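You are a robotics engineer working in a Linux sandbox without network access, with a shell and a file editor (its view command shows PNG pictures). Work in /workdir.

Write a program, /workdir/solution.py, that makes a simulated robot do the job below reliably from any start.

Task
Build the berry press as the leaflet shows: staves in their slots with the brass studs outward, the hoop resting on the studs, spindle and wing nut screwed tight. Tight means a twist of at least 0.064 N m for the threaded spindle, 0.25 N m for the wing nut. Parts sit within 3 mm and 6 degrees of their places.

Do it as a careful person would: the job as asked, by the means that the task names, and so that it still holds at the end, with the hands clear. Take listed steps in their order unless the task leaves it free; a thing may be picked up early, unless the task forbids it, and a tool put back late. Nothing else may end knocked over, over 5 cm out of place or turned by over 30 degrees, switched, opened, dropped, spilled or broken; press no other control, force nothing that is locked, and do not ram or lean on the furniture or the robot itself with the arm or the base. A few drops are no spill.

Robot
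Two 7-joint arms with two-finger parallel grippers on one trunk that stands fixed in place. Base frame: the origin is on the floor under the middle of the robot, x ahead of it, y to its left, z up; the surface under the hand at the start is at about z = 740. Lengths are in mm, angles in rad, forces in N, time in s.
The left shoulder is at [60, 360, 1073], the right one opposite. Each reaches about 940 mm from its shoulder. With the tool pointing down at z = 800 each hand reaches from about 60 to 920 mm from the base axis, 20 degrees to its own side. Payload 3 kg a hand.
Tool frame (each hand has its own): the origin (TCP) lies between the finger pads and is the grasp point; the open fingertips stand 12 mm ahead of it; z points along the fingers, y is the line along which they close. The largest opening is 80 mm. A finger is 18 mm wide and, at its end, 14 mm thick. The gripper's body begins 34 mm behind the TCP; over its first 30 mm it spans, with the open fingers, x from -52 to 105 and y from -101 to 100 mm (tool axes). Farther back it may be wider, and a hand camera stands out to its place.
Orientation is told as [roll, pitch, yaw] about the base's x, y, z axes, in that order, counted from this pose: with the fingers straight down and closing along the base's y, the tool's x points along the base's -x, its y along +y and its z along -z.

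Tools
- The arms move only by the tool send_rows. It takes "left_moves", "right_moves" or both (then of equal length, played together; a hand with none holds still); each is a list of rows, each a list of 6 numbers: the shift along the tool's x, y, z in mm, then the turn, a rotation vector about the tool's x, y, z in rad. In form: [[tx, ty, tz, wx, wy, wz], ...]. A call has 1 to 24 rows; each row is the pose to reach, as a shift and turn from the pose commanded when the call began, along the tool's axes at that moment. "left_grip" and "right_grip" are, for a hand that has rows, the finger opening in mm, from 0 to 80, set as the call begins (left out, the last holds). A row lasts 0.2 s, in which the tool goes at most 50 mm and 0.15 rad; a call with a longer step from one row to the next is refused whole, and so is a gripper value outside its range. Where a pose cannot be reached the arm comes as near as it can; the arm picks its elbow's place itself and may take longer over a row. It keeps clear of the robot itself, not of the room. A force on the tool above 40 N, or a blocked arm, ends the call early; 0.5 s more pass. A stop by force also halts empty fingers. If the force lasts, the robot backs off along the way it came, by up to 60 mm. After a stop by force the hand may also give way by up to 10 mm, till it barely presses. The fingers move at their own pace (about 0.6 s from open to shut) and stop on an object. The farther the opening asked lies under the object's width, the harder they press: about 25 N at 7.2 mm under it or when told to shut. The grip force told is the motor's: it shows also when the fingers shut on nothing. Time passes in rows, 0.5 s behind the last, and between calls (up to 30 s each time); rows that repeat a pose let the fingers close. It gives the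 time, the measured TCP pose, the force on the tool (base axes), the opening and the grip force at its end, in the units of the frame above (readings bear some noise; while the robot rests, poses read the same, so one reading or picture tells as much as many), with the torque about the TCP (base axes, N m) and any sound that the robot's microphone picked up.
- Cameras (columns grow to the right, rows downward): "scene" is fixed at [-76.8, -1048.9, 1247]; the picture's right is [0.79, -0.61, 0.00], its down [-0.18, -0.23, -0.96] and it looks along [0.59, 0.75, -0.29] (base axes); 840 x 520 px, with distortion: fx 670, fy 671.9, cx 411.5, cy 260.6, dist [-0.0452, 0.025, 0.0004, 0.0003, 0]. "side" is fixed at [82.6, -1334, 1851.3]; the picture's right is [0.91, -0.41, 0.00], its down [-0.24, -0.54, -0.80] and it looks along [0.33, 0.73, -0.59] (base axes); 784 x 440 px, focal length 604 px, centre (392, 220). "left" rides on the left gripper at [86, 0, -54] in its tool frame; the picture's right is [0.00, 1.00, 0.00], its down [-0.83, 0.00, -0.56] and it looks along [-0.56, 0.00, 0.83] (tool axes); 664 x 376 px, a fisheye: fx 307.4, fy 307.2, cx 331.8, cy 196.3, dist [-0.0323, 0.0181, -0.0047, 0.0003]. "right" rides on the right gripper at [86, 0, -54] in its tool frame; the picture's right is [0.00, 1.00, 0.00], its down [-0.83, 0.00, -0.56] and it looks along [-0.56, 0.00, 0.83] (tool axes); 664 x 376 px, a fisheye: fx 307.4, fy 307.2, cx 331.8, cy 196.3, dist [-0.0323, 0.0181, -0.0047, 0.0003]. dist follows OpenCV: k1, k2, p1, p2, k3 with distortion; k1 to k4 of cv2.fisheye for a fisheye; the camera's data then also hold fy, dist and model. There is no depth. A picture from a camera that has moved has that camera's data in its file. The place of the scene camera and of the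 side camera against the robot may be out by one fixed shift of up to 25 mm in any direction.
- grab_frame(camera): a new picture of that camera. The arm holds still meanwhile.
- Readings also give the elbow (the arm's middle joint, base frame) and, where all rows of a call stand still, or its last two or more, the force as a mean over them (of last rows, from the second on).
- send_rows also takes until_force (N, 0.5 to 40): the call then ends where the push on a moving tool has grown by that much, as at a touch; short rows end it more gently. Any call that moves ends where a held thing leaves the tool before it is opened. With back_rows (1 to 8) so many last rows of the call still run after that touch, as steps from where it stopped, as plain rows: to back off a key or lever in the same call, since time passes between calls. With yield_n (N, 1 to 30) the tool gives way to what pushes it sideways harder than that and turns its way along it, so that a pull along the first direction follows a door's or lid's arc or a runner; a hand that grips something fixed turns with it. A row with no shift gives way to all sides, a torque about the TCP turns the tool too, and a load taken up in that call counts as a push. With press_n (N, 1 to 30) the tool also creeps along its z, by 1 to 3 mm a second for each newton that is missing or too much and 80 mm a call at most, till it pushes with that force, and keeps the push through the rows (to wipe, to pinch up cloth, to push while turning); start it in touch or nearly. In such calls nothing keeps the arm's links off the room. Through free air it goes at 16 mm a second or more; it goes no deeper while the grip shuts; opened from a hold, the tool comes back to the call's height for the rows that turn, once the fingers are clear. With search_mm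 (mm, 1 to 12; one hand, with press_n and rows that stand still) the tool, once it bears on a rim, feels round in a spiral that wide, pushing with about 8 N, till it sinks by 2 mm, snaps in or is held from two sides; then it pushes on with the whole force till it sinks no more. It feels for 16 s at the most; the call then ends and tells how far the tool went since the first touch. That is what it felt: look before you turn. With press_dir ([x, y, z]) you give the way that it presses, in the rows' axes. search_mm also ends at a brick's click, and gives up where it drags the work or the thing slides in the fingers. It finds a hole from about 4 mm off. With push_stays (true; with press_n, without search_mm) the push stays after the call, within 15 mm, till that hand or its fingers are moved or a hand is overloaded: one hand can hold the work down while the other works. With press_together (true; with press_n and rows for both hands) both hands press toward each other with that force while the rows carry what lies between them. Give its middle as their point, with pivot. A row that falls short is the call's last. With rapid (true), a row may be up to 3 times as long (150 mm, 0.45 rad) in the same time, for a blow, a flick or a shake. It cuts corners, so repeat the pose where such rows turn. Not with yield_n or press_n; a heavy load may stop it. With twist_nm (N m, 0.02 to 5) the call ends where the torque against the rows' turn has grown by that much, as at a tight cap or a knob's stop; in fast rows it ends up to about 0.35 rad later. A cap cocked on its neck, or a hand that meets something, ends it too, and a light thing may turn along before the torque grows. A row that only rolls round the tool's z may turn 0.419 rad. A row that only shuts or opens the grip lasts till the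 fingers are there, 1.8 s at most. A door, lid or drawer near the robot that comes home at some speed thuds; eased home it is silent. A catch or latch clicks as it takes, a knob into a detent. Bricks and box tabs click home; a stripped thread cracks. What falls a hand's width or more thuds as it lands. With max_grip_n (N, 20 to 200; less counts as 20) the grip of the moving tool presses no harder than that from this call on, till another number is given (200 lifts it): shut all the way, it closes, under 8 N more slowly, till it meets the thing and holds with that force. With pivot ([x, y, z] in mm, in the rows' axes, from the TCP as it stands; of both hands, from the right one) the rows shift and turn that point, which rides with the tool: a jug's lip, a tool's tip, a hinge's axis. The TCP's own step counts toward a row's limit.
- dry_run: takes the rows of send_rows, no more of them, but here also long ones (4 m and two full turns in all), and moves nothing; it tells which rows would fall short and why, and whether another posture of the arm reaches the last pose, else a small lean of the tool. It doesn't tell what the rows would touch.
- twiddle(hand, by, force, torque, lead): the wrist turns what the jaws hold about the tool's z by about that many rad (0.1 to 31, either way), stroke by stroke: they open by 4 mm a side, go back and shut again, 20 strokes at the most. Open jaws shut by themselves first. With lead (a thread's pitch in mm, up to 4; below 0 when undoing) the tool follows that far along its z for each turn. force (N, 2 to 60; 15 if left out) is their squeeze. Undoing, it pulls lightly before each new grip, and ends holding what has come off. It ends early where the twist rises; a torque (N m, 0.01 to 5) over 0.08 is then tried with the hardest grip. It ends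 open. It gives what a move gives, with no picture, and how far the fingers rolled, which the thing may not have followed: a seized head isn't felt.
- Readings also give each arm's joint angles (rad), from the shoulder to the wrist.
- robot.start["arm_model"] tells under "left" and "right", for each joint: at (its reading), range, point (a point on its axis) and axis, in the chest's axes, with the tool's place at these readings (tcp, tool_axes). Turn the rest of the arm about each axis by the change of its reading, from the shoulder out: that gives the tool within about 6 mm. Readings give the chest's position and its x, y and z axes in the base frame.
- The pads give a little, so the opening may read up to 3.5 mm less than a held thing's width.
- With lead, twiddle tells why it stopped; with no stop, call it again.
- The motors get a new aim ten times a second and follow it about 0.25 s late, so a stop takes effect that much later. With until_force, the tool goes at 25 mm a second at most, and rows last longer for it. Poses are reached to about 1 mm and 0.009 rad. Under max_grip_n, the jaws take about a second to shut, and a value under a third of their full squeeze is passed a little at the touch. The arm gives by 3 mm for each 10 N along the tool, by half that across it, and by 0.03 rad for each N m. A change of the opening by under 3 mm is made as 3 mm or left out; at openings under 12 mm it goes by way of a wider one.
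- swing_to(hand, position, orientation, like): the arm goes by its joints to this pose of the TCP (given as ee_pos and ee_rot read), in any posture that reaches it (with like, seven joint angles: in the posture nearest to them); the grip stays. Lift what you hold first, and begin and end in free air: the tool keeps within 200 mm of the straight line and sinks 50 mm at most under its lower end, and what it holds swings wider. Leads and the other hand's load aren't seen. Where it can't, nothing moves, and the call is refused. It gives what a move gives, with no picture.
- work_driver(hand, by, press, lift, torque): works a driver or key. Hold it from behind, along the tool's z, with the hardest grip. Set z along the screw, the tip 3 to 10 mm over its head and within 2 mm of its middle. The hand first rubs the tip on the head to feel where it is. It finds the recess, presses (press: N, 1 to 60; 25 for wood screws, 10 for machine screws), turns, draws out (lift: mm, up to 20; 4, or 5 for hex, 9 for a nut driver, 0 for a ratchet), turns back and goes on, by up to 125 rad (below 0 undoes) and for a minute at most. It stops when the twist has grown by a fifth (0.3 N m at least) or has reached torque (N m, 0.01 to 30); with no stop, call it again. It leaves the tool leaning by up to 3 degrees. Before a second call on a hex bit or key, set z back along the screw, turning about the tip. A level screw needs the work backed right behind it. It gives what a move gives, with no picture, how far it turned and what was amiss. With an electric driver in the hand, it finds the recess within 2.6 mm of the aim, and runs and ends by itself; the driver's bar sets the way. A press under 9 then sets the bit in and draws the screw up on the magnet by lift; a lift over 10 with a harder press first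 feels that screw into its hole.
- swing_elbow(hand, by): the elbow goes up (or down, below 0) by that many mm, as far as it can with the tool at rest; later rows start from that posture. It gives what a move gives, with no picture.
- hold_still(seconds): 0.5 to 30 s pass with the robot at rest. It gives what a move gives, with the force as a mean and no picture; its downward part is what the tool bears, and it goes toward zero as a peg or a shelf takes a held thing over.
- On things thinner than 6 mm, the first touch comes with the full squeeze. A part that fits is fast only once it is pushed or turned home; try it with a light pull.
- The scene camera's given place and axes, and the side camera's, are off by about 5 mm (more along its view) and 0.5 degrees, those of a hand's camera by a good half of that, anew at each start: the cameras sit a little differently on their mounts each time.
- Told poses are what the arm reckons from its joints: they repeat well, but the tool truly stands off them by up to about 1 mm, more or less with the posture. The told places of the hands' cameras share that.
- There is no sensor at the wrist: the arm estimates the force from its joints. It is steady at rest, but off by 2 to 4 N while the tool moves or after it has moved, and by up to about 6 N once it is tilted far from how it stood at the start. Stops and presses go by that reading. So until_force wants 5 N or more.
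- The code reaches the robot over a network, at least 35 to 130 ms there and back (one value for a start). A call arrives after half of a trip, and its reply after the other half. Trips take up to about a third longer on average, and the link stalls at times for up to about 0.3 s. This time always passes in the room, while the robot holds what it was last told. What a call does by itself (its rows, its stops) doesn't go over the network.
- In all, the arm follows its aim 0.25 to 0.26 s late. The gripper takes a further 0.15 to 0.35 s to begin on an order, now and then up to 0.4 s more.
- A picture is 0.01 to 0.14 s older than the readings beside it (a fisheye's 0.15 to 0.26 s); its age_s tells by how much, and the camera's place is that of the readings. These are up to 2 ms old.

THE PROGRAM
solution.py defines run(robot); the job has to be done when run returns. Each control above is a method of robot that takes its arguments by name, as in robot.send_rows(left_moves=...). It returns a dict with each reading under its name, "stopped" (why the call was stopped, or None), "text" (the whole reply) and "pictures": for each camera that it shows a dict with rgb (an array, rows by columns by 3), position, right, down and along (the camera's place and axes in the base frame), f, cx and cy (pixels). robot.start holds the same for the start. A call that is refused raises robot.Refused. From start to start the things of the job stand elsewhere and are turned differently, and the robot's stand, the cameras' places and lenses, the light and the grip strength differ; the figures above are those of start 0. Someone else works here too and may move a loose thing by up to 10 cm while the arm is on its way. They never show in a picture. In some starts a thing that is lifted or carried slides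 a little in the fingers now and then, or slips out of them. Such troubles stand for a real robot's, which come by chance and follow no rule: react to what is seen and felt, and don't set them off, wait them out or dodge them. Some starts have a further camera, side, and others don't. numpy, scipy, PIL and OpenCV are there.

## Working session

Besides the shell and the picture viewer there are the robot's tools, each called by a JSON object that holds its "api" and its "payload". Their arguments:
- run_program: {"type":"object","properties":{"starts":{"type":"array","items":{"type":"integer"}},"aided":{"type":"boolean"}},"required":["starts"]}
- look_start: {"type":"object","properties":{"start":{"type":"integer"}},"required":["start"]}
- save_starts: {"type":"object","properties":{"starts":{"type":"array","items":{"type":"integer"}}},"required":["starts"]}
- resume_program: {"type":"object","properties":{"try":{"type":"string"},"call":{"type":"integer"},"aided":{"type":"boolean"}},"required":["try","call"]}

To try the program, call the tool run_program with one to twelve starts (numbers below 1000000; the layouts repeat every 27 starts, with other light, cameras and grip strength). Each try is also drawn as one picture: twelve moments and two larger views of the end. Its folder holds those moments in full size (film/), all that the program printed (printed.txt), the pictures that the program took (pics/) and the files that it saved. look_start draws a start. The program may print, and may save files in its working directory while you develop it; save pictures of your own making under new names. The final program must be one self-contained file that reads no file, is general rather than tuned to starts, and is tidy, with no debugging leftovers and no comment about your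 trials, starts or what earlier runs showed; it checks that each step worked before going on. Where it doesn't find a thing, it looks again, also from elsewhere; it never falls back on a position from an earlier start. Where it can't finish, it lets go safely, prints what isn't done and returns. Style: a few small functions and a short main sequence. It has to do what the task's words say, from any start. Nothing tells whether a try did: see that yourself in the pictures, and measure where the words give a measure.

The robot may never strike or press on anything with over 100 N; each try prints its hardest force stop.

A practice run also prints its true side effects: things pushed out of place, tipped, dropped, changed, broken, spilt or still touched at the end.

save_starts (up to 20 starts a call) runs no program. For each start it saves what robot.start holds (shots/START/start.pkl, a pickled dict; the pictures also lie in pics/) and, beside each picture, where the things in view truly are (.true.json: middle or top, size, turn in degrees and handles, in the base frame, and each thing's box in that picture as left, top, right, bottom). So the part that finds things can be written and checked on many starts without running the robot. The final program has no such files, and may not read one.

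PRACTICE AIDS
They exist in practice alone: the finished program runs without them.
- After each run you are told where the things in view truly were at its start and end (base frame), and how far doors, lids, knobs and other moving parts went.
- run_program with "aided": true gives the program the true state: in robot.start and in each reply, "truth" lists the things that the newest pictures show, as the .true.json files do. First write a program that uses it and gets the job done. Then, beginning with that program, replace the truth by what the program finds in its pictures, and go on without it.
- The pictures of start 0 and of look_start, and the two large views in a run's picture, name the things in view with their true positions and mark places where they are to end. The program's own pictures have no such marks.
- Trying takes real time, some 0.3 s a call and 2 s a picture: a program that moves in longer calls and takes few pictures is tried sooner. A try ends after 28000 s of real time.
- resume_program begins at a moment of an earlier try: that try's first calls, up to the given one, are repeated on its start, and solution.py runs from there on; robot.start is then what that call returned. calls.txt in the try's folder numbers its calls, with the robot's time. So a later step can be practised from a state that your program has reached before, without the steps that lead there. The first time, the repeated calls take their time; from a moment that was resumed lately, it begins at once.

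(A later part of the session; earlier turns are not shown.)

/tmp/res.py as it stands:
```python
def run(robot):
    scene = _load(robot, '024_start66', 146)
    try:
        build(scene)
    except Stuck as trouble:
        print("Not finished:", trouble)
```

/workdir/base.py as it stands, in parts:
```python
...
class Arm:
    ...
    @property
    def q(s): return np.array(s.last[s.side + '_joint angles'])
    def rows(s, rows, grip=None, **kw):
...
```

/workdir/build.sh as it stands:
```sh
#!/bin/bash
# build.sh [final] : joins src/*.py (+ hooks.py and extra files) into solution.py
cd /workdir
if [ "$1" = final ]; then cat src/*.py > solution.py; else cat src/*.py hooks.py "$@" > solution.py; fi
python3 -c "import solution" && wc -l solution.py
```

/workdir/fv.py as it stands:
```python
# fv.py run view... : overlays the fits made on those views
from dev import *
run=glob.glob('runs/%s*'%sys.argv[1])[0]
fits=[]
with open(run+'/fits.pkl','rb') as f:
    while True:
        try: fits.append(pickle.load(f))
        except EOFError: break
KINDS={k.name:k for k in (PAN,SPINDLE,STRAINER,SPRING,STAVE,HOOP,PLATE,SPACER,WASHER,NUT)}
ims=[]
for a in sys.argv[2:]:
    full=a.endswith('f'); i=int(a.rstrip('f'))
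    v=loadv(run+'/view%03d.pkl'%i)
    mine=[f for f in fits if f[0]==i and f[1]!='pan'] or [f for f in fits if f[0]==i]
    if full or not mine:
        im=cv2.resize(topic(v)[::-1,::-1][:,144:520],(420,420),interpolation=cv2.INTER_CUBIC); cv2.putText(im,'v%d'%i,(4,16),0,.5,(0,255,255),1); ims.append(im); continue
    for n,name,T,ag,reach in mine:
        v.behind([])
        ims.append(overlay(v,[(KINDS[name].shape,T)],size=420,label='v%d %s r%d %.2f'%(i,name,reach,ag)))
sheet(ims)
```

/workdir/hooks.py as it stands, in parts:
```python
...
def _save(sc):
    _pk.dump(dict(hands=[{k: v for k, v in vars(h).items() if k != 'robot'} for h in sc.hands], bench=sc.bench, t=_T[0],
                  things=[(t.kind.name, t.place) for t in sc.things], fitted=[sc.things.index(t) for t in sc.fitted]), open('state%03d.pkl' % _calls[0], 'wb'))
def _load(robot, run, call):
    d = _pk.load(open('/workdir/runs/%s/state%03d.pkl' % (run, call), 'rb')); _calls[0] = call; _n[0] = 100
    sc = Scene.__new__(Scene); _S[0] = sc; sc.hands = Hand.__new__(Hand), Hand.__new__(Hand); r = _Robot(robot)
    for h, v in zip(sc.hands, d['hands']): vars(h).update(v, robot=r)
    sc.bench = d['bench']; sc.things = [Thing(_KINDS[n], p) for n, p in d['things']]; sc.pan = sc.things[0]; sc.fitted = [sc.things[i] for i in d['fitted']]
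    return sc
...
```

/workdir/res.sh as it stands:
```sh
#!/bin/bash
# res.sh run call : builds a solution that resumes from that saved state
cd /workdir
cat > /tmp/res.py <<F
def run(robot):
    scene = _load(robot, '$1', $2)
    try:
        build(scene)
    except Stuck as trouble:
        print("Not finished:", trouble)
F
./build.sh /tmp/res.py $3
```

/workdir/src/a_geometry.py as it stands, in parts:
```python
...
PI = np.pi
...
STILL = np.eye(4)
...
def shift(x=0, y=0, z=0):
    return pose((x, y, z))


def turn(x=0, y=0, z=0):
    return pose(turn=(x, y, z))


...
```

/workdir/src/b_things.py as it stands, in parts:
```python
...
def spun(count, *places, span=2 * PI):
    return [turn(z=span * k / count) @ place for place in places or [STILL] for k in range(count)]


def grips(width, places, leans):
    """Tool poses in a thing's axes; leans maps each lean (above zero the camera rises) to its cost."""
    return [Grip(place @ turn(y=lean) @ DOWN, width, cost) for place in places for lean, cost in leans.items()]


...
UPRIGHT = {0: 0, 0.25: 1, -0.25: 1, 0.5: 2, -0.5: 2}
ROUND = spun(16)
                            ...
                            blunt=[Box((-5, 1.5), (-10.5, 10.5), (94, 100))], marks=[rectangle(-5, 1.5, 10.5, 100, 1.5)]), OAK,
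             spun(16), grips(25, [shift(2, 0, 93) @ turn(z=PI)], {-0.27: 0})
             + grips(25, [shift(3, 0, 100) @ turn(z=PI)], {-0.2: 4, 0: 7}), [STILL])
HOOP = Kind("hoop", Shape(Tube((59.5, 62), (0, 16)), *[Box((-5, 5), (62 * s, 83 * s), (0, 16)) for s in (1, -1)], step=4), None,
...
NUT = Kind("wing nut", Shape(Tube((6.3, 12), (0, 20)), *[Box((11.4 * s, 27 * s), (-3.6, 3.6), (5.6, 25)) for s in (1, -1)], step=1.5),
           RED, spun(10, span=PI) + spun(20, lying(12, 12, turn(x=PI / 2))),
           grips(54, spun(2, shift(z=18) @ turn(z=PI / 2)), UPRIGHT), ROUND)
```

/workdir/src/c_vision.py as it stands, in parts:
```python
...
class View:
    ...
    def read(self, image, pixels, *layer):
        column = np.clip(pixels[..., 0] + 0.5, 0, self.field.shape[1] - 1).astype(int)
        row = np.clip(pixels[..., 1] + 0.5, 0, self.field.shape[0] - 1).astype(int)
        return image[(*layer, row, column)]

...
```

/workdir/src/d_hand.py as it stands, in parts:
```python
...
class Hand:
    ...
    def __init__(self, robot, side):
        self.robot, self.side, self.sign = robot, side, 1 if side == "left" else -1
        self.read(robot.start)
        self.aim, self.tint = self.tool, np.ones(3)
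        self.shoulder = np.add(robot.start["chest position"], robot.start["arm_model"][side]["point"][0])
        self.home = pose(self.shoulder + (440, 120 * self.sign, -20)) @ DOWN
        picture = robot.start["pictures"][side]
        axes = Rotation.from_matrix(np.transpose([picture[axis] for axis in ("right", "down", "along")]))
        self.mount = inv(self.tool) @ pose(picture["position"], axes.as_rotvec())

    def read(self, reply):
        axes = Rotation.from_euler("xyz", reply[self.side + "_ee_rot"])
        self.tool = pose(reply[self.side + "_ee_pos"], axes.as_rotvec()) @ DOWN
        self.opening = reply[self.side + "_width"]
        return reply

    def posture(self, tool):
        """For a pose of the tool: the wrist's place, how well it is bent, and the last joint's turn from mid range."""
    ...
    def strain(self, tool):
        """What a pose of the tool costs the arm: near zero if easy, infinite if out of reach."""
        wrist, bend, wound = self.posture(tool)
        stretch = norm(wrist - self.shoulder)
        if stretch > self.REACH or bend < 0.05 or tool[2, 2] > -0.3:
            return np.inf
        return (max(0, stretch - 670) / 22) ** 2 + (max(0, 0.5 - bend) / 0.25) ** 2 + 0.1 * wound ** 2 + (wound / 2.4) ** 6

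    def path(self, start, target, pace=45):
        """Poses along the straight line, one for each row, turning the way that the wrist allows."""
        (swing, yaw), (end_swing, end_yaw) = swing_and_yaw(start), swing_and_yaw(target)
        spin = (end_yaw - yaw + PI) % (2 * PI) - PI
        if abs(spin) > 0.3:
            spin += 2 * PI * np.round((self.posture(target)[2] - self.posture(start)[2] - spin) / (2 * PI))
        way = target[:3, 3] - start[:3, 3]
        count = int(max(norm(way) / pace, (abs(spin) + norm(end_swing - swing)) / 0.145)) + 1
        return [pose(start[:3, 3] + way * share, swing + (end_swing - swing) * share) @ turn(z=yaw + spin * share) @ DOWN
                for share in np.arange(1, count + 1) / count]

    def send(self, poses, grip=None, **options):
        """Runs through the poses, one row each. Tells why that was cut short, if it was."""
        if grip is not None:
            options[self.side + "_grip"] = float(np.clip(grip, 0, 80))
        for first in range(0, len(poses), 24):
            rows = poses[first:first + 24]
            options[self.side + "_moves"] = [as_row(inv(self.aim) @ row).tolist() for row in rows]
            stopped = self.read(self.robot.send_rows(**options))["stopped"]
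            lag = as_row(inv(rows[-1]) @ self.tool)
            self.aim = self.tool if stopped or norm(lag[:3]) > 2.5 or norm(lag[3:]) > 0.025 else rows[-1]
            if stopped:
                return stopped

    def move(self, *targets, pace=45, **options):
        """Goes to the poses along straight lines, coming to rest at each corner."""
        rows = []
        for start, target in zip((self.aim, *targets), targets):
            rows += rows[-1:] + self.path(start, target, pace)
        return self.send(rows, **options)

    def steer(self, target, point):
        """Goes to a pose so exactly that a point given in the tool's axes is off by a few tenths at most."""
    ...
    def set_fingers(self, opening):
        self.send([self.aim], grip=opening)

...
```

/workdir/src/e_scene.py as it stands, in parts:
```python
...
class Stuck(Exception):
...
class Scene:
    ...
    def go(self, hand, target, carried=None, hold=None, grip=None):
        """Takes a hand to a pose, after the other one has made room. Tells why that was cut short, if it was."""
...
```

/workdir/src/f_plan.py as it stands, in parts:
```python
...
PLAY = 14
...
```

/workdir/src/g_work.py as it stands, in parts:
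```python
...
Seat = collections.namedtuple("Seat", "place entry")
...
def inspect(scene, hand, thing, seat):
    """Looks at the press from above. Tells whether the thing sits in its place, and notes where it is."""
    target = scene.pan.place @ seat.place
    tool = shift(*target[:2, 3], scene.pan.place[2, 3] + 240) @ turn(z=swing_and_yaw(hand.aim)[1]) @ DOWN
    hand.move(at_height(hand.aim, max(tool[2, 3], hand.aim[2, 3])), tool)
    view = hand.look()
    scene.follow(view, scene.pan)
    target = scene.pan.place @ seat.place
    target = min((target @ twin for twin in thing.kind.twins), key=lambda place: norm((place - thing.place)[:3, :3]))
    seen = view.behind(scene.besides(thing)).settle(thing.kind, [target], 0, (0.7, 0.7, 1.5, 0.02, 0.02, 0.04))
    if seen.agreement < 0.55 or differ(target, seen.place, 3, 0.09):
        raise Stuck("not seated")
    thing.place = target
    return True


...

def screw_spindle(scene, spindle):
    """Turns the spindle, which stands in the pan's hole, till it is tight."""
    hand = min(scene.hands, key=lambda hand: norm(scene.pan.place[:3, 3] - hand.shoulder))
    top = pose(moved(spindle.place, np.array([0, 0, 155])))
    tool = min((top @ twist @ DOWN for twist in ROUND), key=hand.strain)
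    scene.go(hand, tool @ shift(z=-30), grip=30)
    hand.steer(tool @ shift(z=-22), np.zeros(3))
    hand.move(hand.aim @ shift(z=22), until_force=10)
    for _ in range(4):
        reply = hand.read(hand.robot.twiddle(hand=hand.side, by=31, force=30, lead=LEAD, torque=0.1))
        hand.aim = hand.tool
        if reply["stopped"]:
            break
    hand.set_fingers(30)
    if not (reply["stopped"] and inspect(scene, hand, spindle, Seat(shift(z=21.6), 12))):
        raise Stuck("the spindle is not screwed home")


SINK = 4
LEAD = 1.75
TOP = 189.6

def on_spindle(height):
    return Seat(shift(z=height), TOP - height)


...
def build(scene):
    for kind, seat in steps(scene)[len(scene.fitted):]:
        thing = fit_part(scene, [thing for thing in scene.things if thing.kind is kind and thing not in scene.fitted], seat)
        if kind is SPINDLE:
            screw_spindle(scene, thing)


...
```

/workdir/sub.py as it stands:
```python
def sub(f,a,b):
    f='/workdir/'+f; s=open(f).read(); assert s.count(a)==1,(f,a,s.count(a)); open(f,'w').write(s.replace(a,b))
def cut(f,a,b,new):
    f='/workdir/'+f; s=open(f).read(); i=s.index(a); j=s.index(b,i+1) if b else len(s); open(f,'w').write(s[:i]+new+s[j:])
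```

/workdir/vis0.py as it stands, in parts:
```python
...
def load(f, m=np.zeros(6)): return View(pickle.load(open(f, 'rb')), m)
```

```bash
cd /workdir && python3 - <<'E'
import pickle,numpy as np
s=pickle.load(open('shots/0/start.pkl','rb'))
for side in ('left','right'): print(s['arm_model'][side]['range'], s[side+'_joint angles'])
from sub import *
sub('src/b_things.py',"""spun(16), grips(25, [shift(2, 0, 93) @ turn(z=PI)], {-0.27: 0})
             + grips(25, [shift(3, 0, 100) @ turn(z=PI)], {-0.2: 4, 0: 7}), [STILL])""",
"""spun(16), grips(25, [shift(2, 0, 93) @ turn(z=PI)], {-0.27: 0}) + grips(25, [shift(z=93)], {0: 2})
             + grips(25, [shift(3, 0, 100) @ turn(z=PI)], {-0.2: 4, 0: 7}) + grips(25, [shift(1, 0, 100)], {0: 6}), [STILL])""")
sub('src/d_hand.py','''        self.opening = reply[self.side + "_width"]
''','''        self.opening = reply[self.side + "_width"]
        self.wound = self.sign * (reply[self.side + "_joint angles"][6] + PI / 4)
''')
sub('src/d_hand.py','''        if abs(spin) > 0.3:
            spin += 2 * PI * np.round((self.posture(target)[2] - self.posture(start)[2] - spin) / (2 * PI))
''','''        if abs(spin) > 0.3:
            spin += 2 * PI * np.round((self.posture(target)[2] - self.wound - spin) / (2 * PI))
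''')
sub('src/d_hand.py','''            if stopped:
                return stopped
''','''            if stopped or norm(lag[:3]) > 12:
                return stopped or "out of reach"
''')
E
./res.sh 024_start66 146
```

```text
[[-2.86234, 2.86234], [-1.72788, 1.72788], [-2.86234, 2.86234], [0.10472, 3.03687], [-2.86234, 2.86234], [-0.57596, 3.12414], [-3.64774, 2.07694]] [0.18, -0.035, 0.094, 2.281, 0.003, 0.895, 0.271]
[[-2.86234, 2.86234], [-1.72788, 1.72788], [-2.86234, 2.86234], [0.10472, 3.03687], [-2.86234, 2.86234], [-0.57596, 3.12414], [-3.64774, 2.07694]] [0.089, 0.049, 0.033, 2.073, -0.002, 1.019, 0.126]
1084 solution.py
```

{"api": "resume_program", "payload": {"try": "024_start66", "call": 146}}

```text
start 66: the program crashed; ended at 347 s after 0 calls; force stops 0; side effects: none; picture: runs/026_start66/film.png
truly, at the start (base frame, mm): berry press pan middle [795.0, 39.0, 767.0], turned -85.0 degrees; oak stave middle [614.0, 419.0, 800.0], turned -90.0 degrees; oak stave middle [614.0, 367.0, 800.0], turned -90.0 degrees; oak stave middle [614.0, 315.0, 800.0], turned -90.0 degrees; oak stave middle [614.0, 263.0, 800.0], turned -90.0 degrees; oak stave middle [614.0, 211.0, 800.0], turned -90.0 degrees; oak stave middle [674.0, 419.0, 800.0], turned -90.0 degrees; oak stave middle [674.0, 367.0, 800.0], turned -90.0 degrees; oak stave middle [674.0, 315.0, 800.0], turned -90.0 degrees; oak stave middle [674.0, 263.0, 800.0], turned -90.0 degrees; oak stave middle [674.0, 211.0, 800.0], turned -90.0 degrees; steel hoop middle [800.0, 315.0, 758.0], turned -90.0 degrees; strainer disc middle [835.0, -130.0, 761.0], turned -90.0 degrees; return spring middle [750.0, -315.0, 778.0], turned -90.0 degrees; pressure plate middle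 [715.0, -132.0, 765.0], turned -90.0 degrees; dark spacer middle [798.0, -376.0, 753.0], turned 103.0 degrees
truly, at the end (base frame, mm): berry press pan middle [607.0, 48.0, 767.0], turned -80.0 degrees; oak stave middle [614.0, 419.0, 800.0], turned -90.0 degrees; oak stave middle [614.0, 367.0, 800.0], turned -90.0 degrees; oak stave middle [614.0, 315.0, 800.0], turned -90.0 degrees; oak stave middle [614.0, 263.0, 800.0], turned -90.0 degrees; oak stave middle [614.0, 211.0, 800.0], turned -90.0 degrees; oak stave middle [674.0, 419.0, 800.0], turned -90.0 degrees; oak stave middle [674.0, 367.0, 800.0], turned -90.0 degrees; oak stave middle [674.0, 315.0, 800.0], turned -90.0 degrees; oak stave middle [674.0, 263.0, 800.0], turned -90.0 degrees; oak stave middle [674.0, 211.0, 800.0], turned -90.0 degrees; steel hoop middle [800.0, 315.0, 758.0], turned -90.0 degrees; strainer disc middle [623.0, 51.0, 785.0], turned -102.0 degrees; return spring middle [623.0, 50.0, 824.0], turned -94.0 degrees; pressure plate middle [715.0, -132.0, 765.0], turned -90.0 degrees; dark spacer middle [798.0, -376.0, 753.0], turned 103.0 degrees
[146 0s] === stave (cpu 0 wall 0)
Traceback (most recent call last):
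  File "solution.py", line 1082, in run
    build(scene)
    ~~~~~^^^^^^^
  File "solution.py", line 987, in build
    thing = fit_part(scene, [thing for thing in scene.things if thing.kind is kind and thing not in scene.fitted], seat)
  File "solution.py", line 1066, in fit_part
    _save(scene); _p('=== %s' % things[0].kind.name); out = _fit_part(scene, things, *a, **k); _save(scene); return out
                                                            ~~~~~~~~~^^^^^^^^^^^^^^^^^^^^^^^^
  File "solution.py", line 902, in fit_part
    plan, hold = take(scene, things, [goal @ twin for twin in things[0].kind.twins])
                 ~~~~^^^^^^^^^^^^^^^^^^^^^^^^^^^^^^^^^^^^^^^^^^^^^^^^^^^^^^^^^^^^^^^
  File "solution.py", line 1025, in new
    out = old(*a, **k); text = show(out, *a, **k)
  File "solution.py", line 797, in take
    plan = best_plan(scene, things, goals)
  File "solution.py", line 1025, in new
    out = old(*a, **k); text = show(out, *a, **k)
  File "solution.py", line 759, in best_plan
    corners = scene.route(hand, thing.place @ grip.tool, goal @ grip.tool, thing, inv(grip.tool))[:2]
              ~~~~~~~~~~~^^^^^^^^^^^^^^^^^^^^^^^^^^^^^^^^^^^^^^^^^^^^^^^^^^^^^^^^^^^^^^^^^^^^^^^^
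  File "solution.py", line 609, in route
    way = [start] + hand.path(start, target)
                    ~~~~~~~~~^^^^^^^^^^^^^^^
  File "solution.py", line 466, in path
    spin += 2 * PI * np.round((self.posture(target)[2] - self.wound - spin) / (2 * PI))
                                                         ^^^^^^^^^^
AttributeError: 'Hand' object has no attribute 'wound'. Did you mean: 'mount'?
```

```bash
cd /workdir; cut -c1-170 $(ls -d runs/* | tail -1)/printed.txt | grep -vE "steer|took" | head -70
```

```text
[146 0s] === stave (cpu 0 wall 0)
Traceback (most recent call last):
  File "solution.py", line 1082, in run
    build(scene)
    ~~~~~^^^^^^^
  File "solution.py", line 987, in build
    thing = fit_part(scene, [thing for thing in scene.things if thing.kind is kind and thing not in scene.fitted], seat)
  File "solution.py", line 1066, in fit_part
    _save(scene); _p('=== %s' % things[0].kind.name); out = _fit_part(scene, things, *a, **k); _save(scene); return out
                                                            ~~~~~~~~~^^^^^^^^^^^^^^^^^^^^^^^^
  File "solution.py", line 902, in fit_part
    plan, hold = take(scene, things, [goal @ twin for twin in things[0].kind.twins])
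                 ~~~~^^^^^^^^^^^^^^^^^^^^^^^^^^^^^^^^^^^^^^^^^^^^^^^^^^^^^^^^^^^^^^^
  File "solution.py", line 1025, in new
    out = old(*a, **k); text = show(out, *a, **k)
  File "solution.py", line 797, in take
    plan = best_plan(scene, things, goals)
  File "solution.py", line 1025, in new
    out = old(*a, **k); text = show(out, *a, **k)
  File "solution.py", line 759, in best_plan
    corners = scene.route(hand, thing.place @ grip.tool, goal @ grip.tool, thing, inv(grip.tool))[:2]
              ~~~~~~~~~~~^^^^^^^^^^^^^^^^^^^^^^^^^^^^^^^^^^^^^^^^^^^^^^^^^^^^^^^^^^^^^^^^^^^^^^^^
  File "solution.py", line 609, in route
    way = [start] + hand.path(start, target)
                    ~~~~~~~~~^^^^^^^^^^^^^^^
  File "solution.py", line 466, in path
    spin += 2 * PI * np.round((self.posture(target)[2] - self.wound - spin) / (2 * PI))
                                                         ^^^^^^^^^^
AttributeError: 'Hand' object has no attribute 'wound'. Did you mean: 'mount'?
```

```bash
cd /workdir && python3 - <<'E'
from sub import *
sub('hooks.py',"    sc.bench = d['bench']","    rep = robot.hold_still(seconds=0.5); [h.read(rep) for h in sc.hands]\n    sc.bench = d['bench']")
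cut('src/g_work.py',"def screw_spindle(","SINK = 4",'''def screw(scene, thing, torque, seat):
    """Turns a thing that stands on its thread till it is tight."""
    options = [(hand, thing.place @ grip.tool, grip.width) for hand in scene.hands for grip in thing.kind.grips if grip.cost == 0]
    hand, tool, width = min(options, key=lambda option: option[0].strain(option[1]) + norm(option[0].aim - option[1]) / 500)
    scene.go(hand, tool @ shift(z=-30), grip=width + PLAY)
    hand.steer(tool @ shift(z=-22), np.zeros(3))
    hand.move(hand.aim @ shift(z=22), until_force=10)
    for _ in range(5):
        reply = hand.read(hand.robot.twiddle(hand=hand.side, by=31, force=30, lead=LEAD, torque=torque))
        hand.aim = hand.tool
        if reply["stopped"]:
            break
    hand.set_fingers(width + PLAY)
    thing.place = hand.tool @ inv(tool) @ thing.place
    if not (reply["stopped"] and inspect(scene, hand, thing, seat)):
        raise Stuck(f"the {thing.kind.name} is not screwed home")


''')
sub('src/g_work.py',"            screw_spindle(scene, thing)\n","            screw(scene, thing, 0.1, Seat(shift(z=22.5), 0))\n        if kind is NUT:\n            screw(scene, thing, 0.35, on_spindle(177.4))\n")
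sub('src/g_work.py',"TOP = 189.6","TOP = 190.5")
sub('src/g_work.py',"    thing.place = target\n    return True","    thing.place = target\n    _save(scene)\n    return True")
E
sed -i '/^    _save(scene)$/d' src/g_work.py; ./res.sh 024_start66 146
```

```text
1087 solution.py
```

{"api": "resume_program", "payload": {"try": "024_start66", "call": 146}}

```text
start 66: the program ran to its end; ended at 930 s after 380 calls; force stops 0; side effects: none; picture: runs/027_start66/film.png
truly, at the start (base frame, mm): berry press pan middle [795.0, 39.0, 767.0], turned -85.0 degrees; oak stave middle [614.0, 419.0, 800.0], turned -90.0 degrees; oak stave middle [614.0, 367.0, 800.0], turned -90.0 degrees; oak stave middle [614.0, 315.0, 800.0], turned -90.0 degrees; oak stave middle [614.0, 263.0, 800.0], turned -90.0 degrees; oak stave middle [614.0, 211.0, 800.0], turned -90.0 degrees; oak stave middle [674.0, 419.0, 800.0], turned -90.0 degrees; oak stave middle [674.0, 367.0, 800.0], turned -90.0 degrees; oak stave middle [674.0, 315.0, 800.0], turned -90.0 degrees; oak stave middle [674.0, 263.0, 800.0], turned -90.0 degrees; oak stave middle [674.0, 211.0, 800.0], turned -90.0 degrees; steel hoop middle [800.0, 315.0, 758.0], turned -90.0 degrees; strainer disc middle [835.0, -130.0, 761.0], turned -90.0 degrees; return spring middle [750.0, -315.0, 778.0], turned -90.0 degrees; pressure plate middle [715.0, -132.0, 765.0], turned -90.0 degrees; dark spacer middle [798.0, -376.0, 753.0], turned 103.0 degrees
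truly, at the end (base frame, mm): berry press pan middle [607.0, 48.0, 767.0], turned -80.0 degrees; oak stave middle [662.0, 12.0, 824.0], turned 46.0 degrees; oak stave middle [671.0, 77.0, 824.0], turned 118.0 degrees; oak stave middle [613.0, 105.0, 824.0], turned -170.0 degrees; oak stave middle [568.0, 58.0, 824.0], turned -98.0 degrees; oak stave middle [574.0, 24.0, 824.0], turned -62.0 degrees; oak stave middle [677.0, 43.0, 824.0], turned 82.0 degrees; oak stave middle [646.0, 100.0, 824.0], turned 154.0 degrees; oak stave middle [583.0, 88.0, 824.0], turned -134.0 degrees; oak stave middle [599.0, 1.0, 824.0], turned -25.0 degrees; oak stave middle [632.0, -4.0, 824.0], turned 10.0 degrees; steel hoop middle [622.0, 51.0, 860.0], turned -80.0 degrees; strainer disc middle [623.0, 51.0, 785.0], turned -102.0 degrees; return spring middle [623.0, 50.0, 824.0], turned -94.0 degrees; pressure plate middle [623.0, 51.0, 867.0], turned -34.0 degrees; dark spacer middle [623.0, 50.0, 906.0], turned 112.0 degrees
148 spacer True 0.60/0.60 [ 593.1 -113.6  750.5] tilt 0 d [ 0.1  0.8  1.2  0.7 -0.5  0.2]
[454 832s]   took, opening 45.0 off [-0.8  0.  -0.7  0.  -0.1 -0. ]
[458 837s]   hold v149 0.68/0.46/0.69 d [-0.3  0.2  0.1] [ 0.2 -0.6  0. ]
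[458 837s]   lowest 2.4 of 49.1
[462 843s]   steer miss [-0.26 -0.04  0.23] rot [-0.2 -0.1  0.2]
[463 846s]   lowered True height 2.6
[467 849s]   INSPECT v150 True 0.81/0.76
[467 849s] === spacer (cpu 25 wall 598)
[467 849s] plan spacer right cost 0.1 at [ 800. -377.  744.] lean 0.24>0.00 wound 0.6>-0.0
[471 856s]   follow v151 spacer True 0.27/0.75 [ 798.1 -373.9  746.3] tilt 13 d [-1.4  3.6  1.9 -0.1 -0.4 -0.1]
[474 860s]   took, opening 44.6 off [-1.   0.   0.2 -0.   0.  -0. ]
[478 866s]   hold v152 0.64/0.32/0.64 d [ 0.   0.3 -0.2] [ 0.1 -0.1  0. ]
[478 866s]   lowest 0.0 of 33.1
[481 871s]   steer miss [-0.1  -0.06 -0.48] rot [ 0.1  0.2 -0.1]
[482 873s]   ! send r F touch [622.7, 49.4, 917.2] [-3.0, 2.0, 0.6] 44.3 
[482 873s]   lowered True height 5.3
[486 877s]   INSPECT v153 True 0.83/0.61
[486 877s] === washer (cpu 26 wall 634)
[486 877s] plan washer right cost 1.0 at [ 642. -313.  765.] lean 0.09>0.00 wound 0.0>-0.1
[490 884s]   follow v154 washer True 0.72/0.77 [ 645.4 -312.   758.8] tilt 0 d [ 4.   0.7 -5.6 -3.2 -4.1  0. ]
[492 887s]   ! send r F touch [645.3, -312.5, 771.9] [-3.0, -1.2, 0.7] 44.3 
[493 888s] plan washer right cost 0.9 at [ 645. -312.  759.] lean 0.00>0.00 wound -0.8>-0.1
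[497 893s]   follow v155 washer True 0.72/0.75 [ 645.6 -312.6  759.2] tilt 0 d [ 0.2 -0.6  0.4 -0.  -0.   0. ]
[500 897s]   took, opening 28.8 off [-0.9  0.  -0.1  0.  -0.2  0. ]
[504 903s]   hold v156 0.75/0.37/0.75 d [-0.1  0.3 -0.3] [-0.   0.1  0. ]
[504 903s]   lowest 6.9 of 17.1
[507 908s]   steer miss [-0.2   0.06  0.25] rot [-0.2  0.3 -0. ]
[508 909s]   lowered True height 7.1
[512 913s]   INSPECT v157 True 0.82/0.81
[512 913s] === wing nut (cpu 29 wall 687)
[512 913s] plan wing nut right cost 0.3 at [ 604. -249.  750.] lean 0.01>0.00 wound -0.9>-0.1
[516 919s]   follow v158 wing nut True 0.69/0.73 [ 603.6 -247.5  750.6] tilt 0 d [ 1.4 -0.2  0.6  0.1 -0.4  0.4]
[519 924s]   took, opening 56.1 off [-0.4  0.   0.5 -0.   0.  -0. ]
[520 925s]   ! send r the held thing left the tool [602.8, -248.1, 928.0] [-1.0, 1.3, -0.3] 13.9 
[520 925s]   lowered False height -176.4
[525 930s]   search v159 wing nut 0.64 0.70 [ 581.1 -253.6  739.9   61.7  -86.9  -58.7]
[525 930s] plan wing nut NONE
Not finished: no hand can get at the wing nut
```

```bash
cd /workdir; cut -c1-170 $(ls -d runs/* | tail -1)/printed.txt | grep -vE "steer|took|===|lowest" | head -66
```

```text
[146 0s] plan stave right cost 3.2 at [619. 210. 749.] lean 0.27>0.27 wound -1.7>-1.0
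[150 354s]   follow v101 stave True 0.72 [617.6 211.4 751.4] tilt 0 d [ 1.3 -1.8  2.3  0.   0.   0.2]
[157 363s]   hold v102 0.69/0.54/0.69 d [0.1 0.5 0.5] [-0.1 -0.2 -0. ]
[161 372s]   hold v103 0.61/0.54/0.60 d [ 1.2  0.1 -0.3] [-0.   1.1 -0. ]
[164 377s]   lowered True height 0.6
[168 382s]   INSPECT v104 True 0.98/0.74
[168 382s] plan stave left cost 5.5 at [679. 209. 749.] lean 0.00>0.00 wound -2.1>-0.0
[174 394s]   follow v105 stave True 0.76 [679.  211.2 750.6] tilt 0 d [-0.1 -1.7  1.5  0.   0.   1.1]
[181 405s]   hold v106 0.71/0.60/0.72 d [-0.5  0.8 -0.7] [-0.4 -0.5  0.1]
[185 414s]   hold v107 0.70/0.56/0.39 d [ 0.5 -0.1  0.2] [0.  0.5 0. ]
[192 424s]   lowered True height 0.7
[196 428s]   INSPECT v108 True 0.98/0.87
[196 428s] plan stave left cost 3.5 at [679. 417. 749.] lean 0.27>0.27 wound 0.6>-2.0
[200 434s]   follow v109 stave True 0.79 [678.5 419.4 751.1] tilt 0 d [ 0.7 -1.9  1.9  0.   0.   0.5]
[208 448s]   hold v110 0.43/0.76/0.76 d [-0.2  0.1  5.1] [ 0.  -1.2 -0. ]
[212 457s]   hold v111 0.76/0.59/0.75 d [-0.8  0.   0.1] [-0.  -0.7  0. ]
[215 462s]   lowered True height 1.3
[219 466s]   INSPECT v112 True 0.93/0.87
[219 466s] plan stave left cost 2.6 at [679. 365. 749.] lean 0.27>0.27 wound 0.8>-1.1
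[224 476s]   follow v113 stave True 0.79 [678.2 367.4 751.2] tilt 0 d [ 0.9 -1.9  2.1  0.   0.   1.2]
[231 488s]   hold v114 0.72/0.57/0.72 d [-1.2 -0.1  0. ] [ 0.1 -1.1 -0. ]
[235 497s]   hold v115 0.70/0.53/0.70 d [-0.5  0.  -0. ] [-0.  -0.5 -0. ]
[237 500s]   lowered True height 1.3
[241 505s]   INSPECT v116 True 0.95/0.89
[241 505s] plan stave left cost 2.5 at [679. 313. 749.] lean 0.27>0.27 wound 0.9>0.3
[245 512s]   follow v117 stave True 0.72 [678.6 315.4 751.1] tilt 0 d [ 0.4 -1.9  2.   0.   0.   0.8]
[252 521s]   hold v118 0.68/0.55/0.67 d [ 0.3 -0.3 -0.7] [ 0.3  0.2 -0.1]
[256 530s]   hold v119 0.66/0.58/0.64 d [ 0.8 -0.1 -0.2] [0.1 0.7 0. ]
[260 536s]   ! send l F touch [585.2, 86.9, 885.0] [-1.4, 0.2, -1.5] 24.2 
[268 547s]   ! send l F touch [585.3, 86.6, 885.4] [-1.8, 1.0, 1.3] 24.2 
[276 557s]   lowered True height 3.1
[280 562s]   INSPECT v120 True 0.90/0.77
[280 562s] plan stave left cost 9.3 at [679. 261. 749.] lean 0.20>0.20 wound 1.0>2.7
[284 568s]   follow v121 stave True 0.72 [678.5 263.4 751.3] tilt 0 d [ 0.5 -1.9  2.1  0.   0.   1. ]
[291 578s]   hold v122 0.68/0.56/0.67 d [-0.5  1.3 -0.5] [-0.7 -0.5  0.1]
[295 587s]   hold v123 0.68/0.55/0.68 d [-0.9 -0.   0.1] [-0.  -0.7  0. ]
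[302 597s]   lowered True height 12.3
[306 601s]   INSPECT v124 True 0.88/0.85
[306 601s] plan stave left cost 10.2 at [619. 418. 749.] lean 0.20>0.20 wound 0.6>-2.6
[310 607s]   follow v125 stave True 0.68 [618.6 419.4 751.1] tilt 0 d [ 0.7 -1.8  2.   0.   0.   0.8]
[318 622s]   hold v126 0.45/0.68/0.78 d [-4.4  0.1  2. ] [ 0.  -3.5 -0. ]
[322 631s]   hold v127 0.72/0.56/0.72 d [-0.8  0.1 -0. ] [-0.  -0.5  0. ]
[328 640s]   lowered True height 10.9
[332 644s]   INSPECT v128 True 0.91/0.84
[332 644s] plan stave left cost 7.9 at [619. 366. 749.] lean 0.20>0.20 wound 0.8>-1.5
[337 654s]   follow v129 stave True 0.72 [618.6 367.3 750.9] tilt 0 d [ 0.6 -1.7  1.8  0.   0.   0.8]
[344 667s]   hold v130 0.78/0.57/0.80 d [-0.7  0.7 -0.6] [-0.3 -0.6  0. ]
[348 676s]   hold v131 0.78/0.56/0.79 d [-0.8  0.  -0.2] [-0.  -0.7 -0.1]
[354 685s]   lowered True height 13.2
[358 689s]   INSPECT v132 True 0.91/0.82
[358 689s] plan stave left cost 7.6 at [619. 314. 749.] lean 0.20>0.20 wound 0.9>-0.4
[362 697s]   follow v133 stave True 0.74 [618.8 315.1 751. ] tilt 0 d [ 0.3 -1.5  1.9  0.   0.   0.2]
[369 707s]   hold v134 0.79/0.58/0.79 d [-0.6  0.7 -0.5] [-0.3 -0.9  0. ]
[373 716s]   hold v135 0.75/0.61/0.75 d [-0.1  0.  -0. ] [ 0.  -0.1 -0.1]
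[380 726s]   lowered True height 13.3
[384 731s]   INSPECT v136 True 0.86/0.85
[384 731s] plan stave left cost 6.5 at [619. 262. 749.] lean 0.20>0.20 wound 1.0>1.3
[388 736s]   follow v137 stave True 0.66 [618.5 263.  751.2] tilt 0 d [ 0.5 -1.4  2.1  0.   0.   0.6]
[395 745s]   hold v138 0.74/0.57/0.74 d [-0.6  1.  -0.2] [-0.5 -0.8  0.1]
[399 754s]   hold v139 0.63/0.50/0.64 d [-0.8  0.1 -0.3] [-0.  -0.8  0. ]
[402 759s]   lowered True height 13.6
[406 763s]   INSPECT v140 True 0.83/0.84
[406 763s] plan hoop left cost 0.5 at [800. 317. 750.] lean 0.01>0.00 wound -0.8>-0.2
[410 769s]   follow v141 hoop True 0.60/0.62 [800.3 313.9 749.7] tilt 0 d [ 0.3 -2.6 -0.5 -0.3 -0.5 -0. ]
[417 779s]   hold v142 0.80/0.48/0.40 d [-0.4  0.1 -1.1] [0.1 0.2 0.3]
[421 784s]   hold v143 0.76/0.66/0.50 d [ 0. -0.  0.] [0.1 0.  0. ]
```

```bash
cd /workdir && python3 fv.py 027 158 157 150 153 159f 143 && cut -c1-170 runs/027_start66/printed.txt | grep -A22 "=== hoop" | grep -vE "steer"
```

```text
[406 763s] === hoop (cpu 21 wall 499)
[406 763s] plan hoop left cost 0.5 at [800. 317. 750.] lean 0.01>0.00 wound -0.8>-0.2
[410 769s]   follow v141 hoop True 0.60/0.62 [800.3 313.9 749.7] tilt 0 d [ 0.3 -2.6 -0.5 -0.3 -0.5 -0. ]
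[413 773s]   took, opening 11.8 off [ 0.9  0.   0.2 -0.   0.1  0. ]
[417 779s]   hold v142 0.80/0.48/0.40 d [-0.4  0.1 -1.1] [0.1 0.2 0.3]
[421 784s]   hold v143 0.76/0.66/0.50 d [ 0. -0.  0.] [0.1 0.  0. ]
[421 784s]   lowest 0.0 of 21.0
[425 791s]   lowered True height -0.4
[429 795s]   INSPECT v144 True 0.83/0.73
[429 795s] === pressure plate (cpu 22 wall 539)
[429 795s] plan pressure plate right cost 0.1 at [ 716. -133.  749.] lean 0.01>0.00 wound -0.7>-0.1
[434 804s]   follow v145 pressure plate True 0.53/0.54 [ 715.4 -131.8  750.5] tilt 0 d [-0.3  1.   1.3  0.3  0.3 -1.9]
[437 808s]   took, opening 22.0 off [-0.7  0.   0.1 -0.  -0.2  0. ]
[441 814s]   hold v146 0.63/0.31/0.63 d [ 0.6  0.3 -0.8] [-0.1 -0.1  0. ]
[441 814s]   lowest 19.0 of 79.1
[443 819s]   lowered True height 18.5
[447 823s]   INSPECT v147 True 0.80/0.80
[447 823s] === spacer (cpu 23 wall 568)
[447 823s] plan spacer right cost 0.0 at [ 593. -115.  749.] lean 0.01>0.00 wound -0.1>-0.1
[451 828s]   follow v148 spacer True 0.60/0.60 [ 593.1 -113.6  750.5] tilt 0 d [ 0.1  0.8  1.2  0.7 -0.5  0.2]
[454 832s]   took, opening 45.0 off [-0.8  0.  -0.7  0.  -0.1 -0. ]
```

View /workdir/v/a.png

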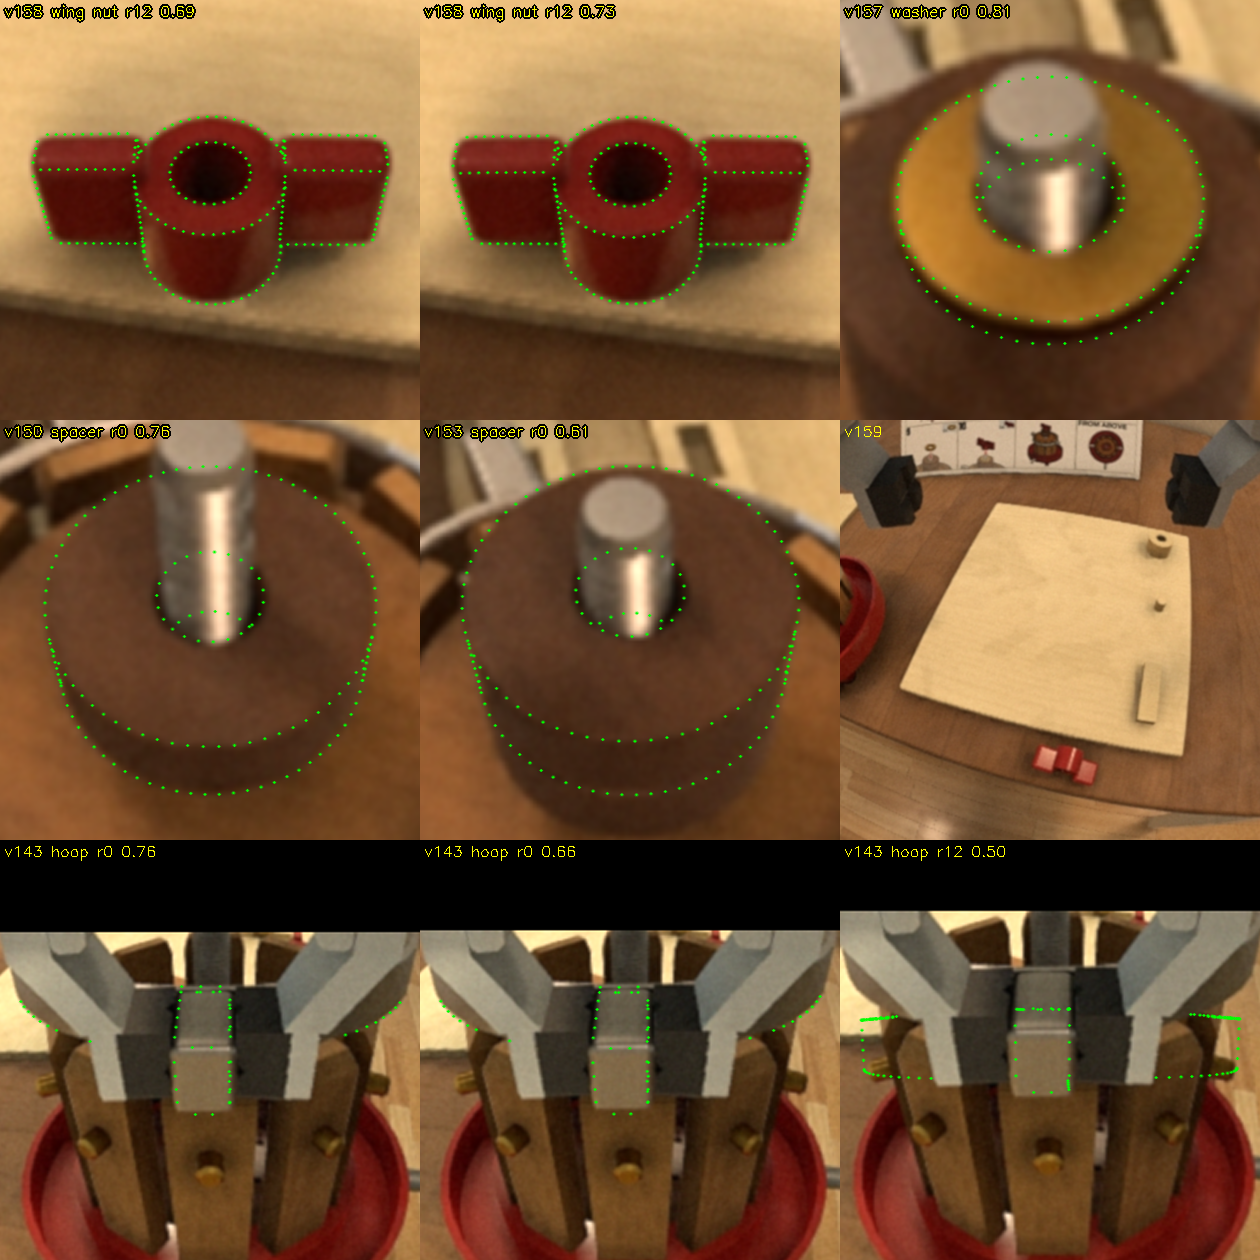

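```bash
cd /workdir && python3 - <<'E'
from sub import *
sub('src/b_things.py',"grips(54, spun(2, shift(z=18) @ turn(z=PI / 2)), UPRIGHT), ROUND)",
"""grips(56, spun(2, shift(z=18) @ turn(z=PI / 2)), UPRIGHT)
           + grips(56, spun(2, *[turn(z=PI / 2 + roll) @ shift(-3, 0, 17) for roll in (0, -0.17, 0.17)]), {-0.8: 3, -1.05: 4}), ROUND)""")
sub('hooks.py',"rep = robot.hold_still(seconds=0.5)","rep = r.hold_still(seconds=0.5)")
E
grep -nE "^(51[0-5]) " runs/027_start66/calls.txt; ./res.sh 027_start66 512
```

```text
510:510 910.6 s send_rows
511:511 912.0 s send_rows
512:512 913.1 s hold_still
513:513 913.2 s grab_frame
514:514 914.3 s send_rows
515:515 917.8 s send_rows
1088 solution.py
```

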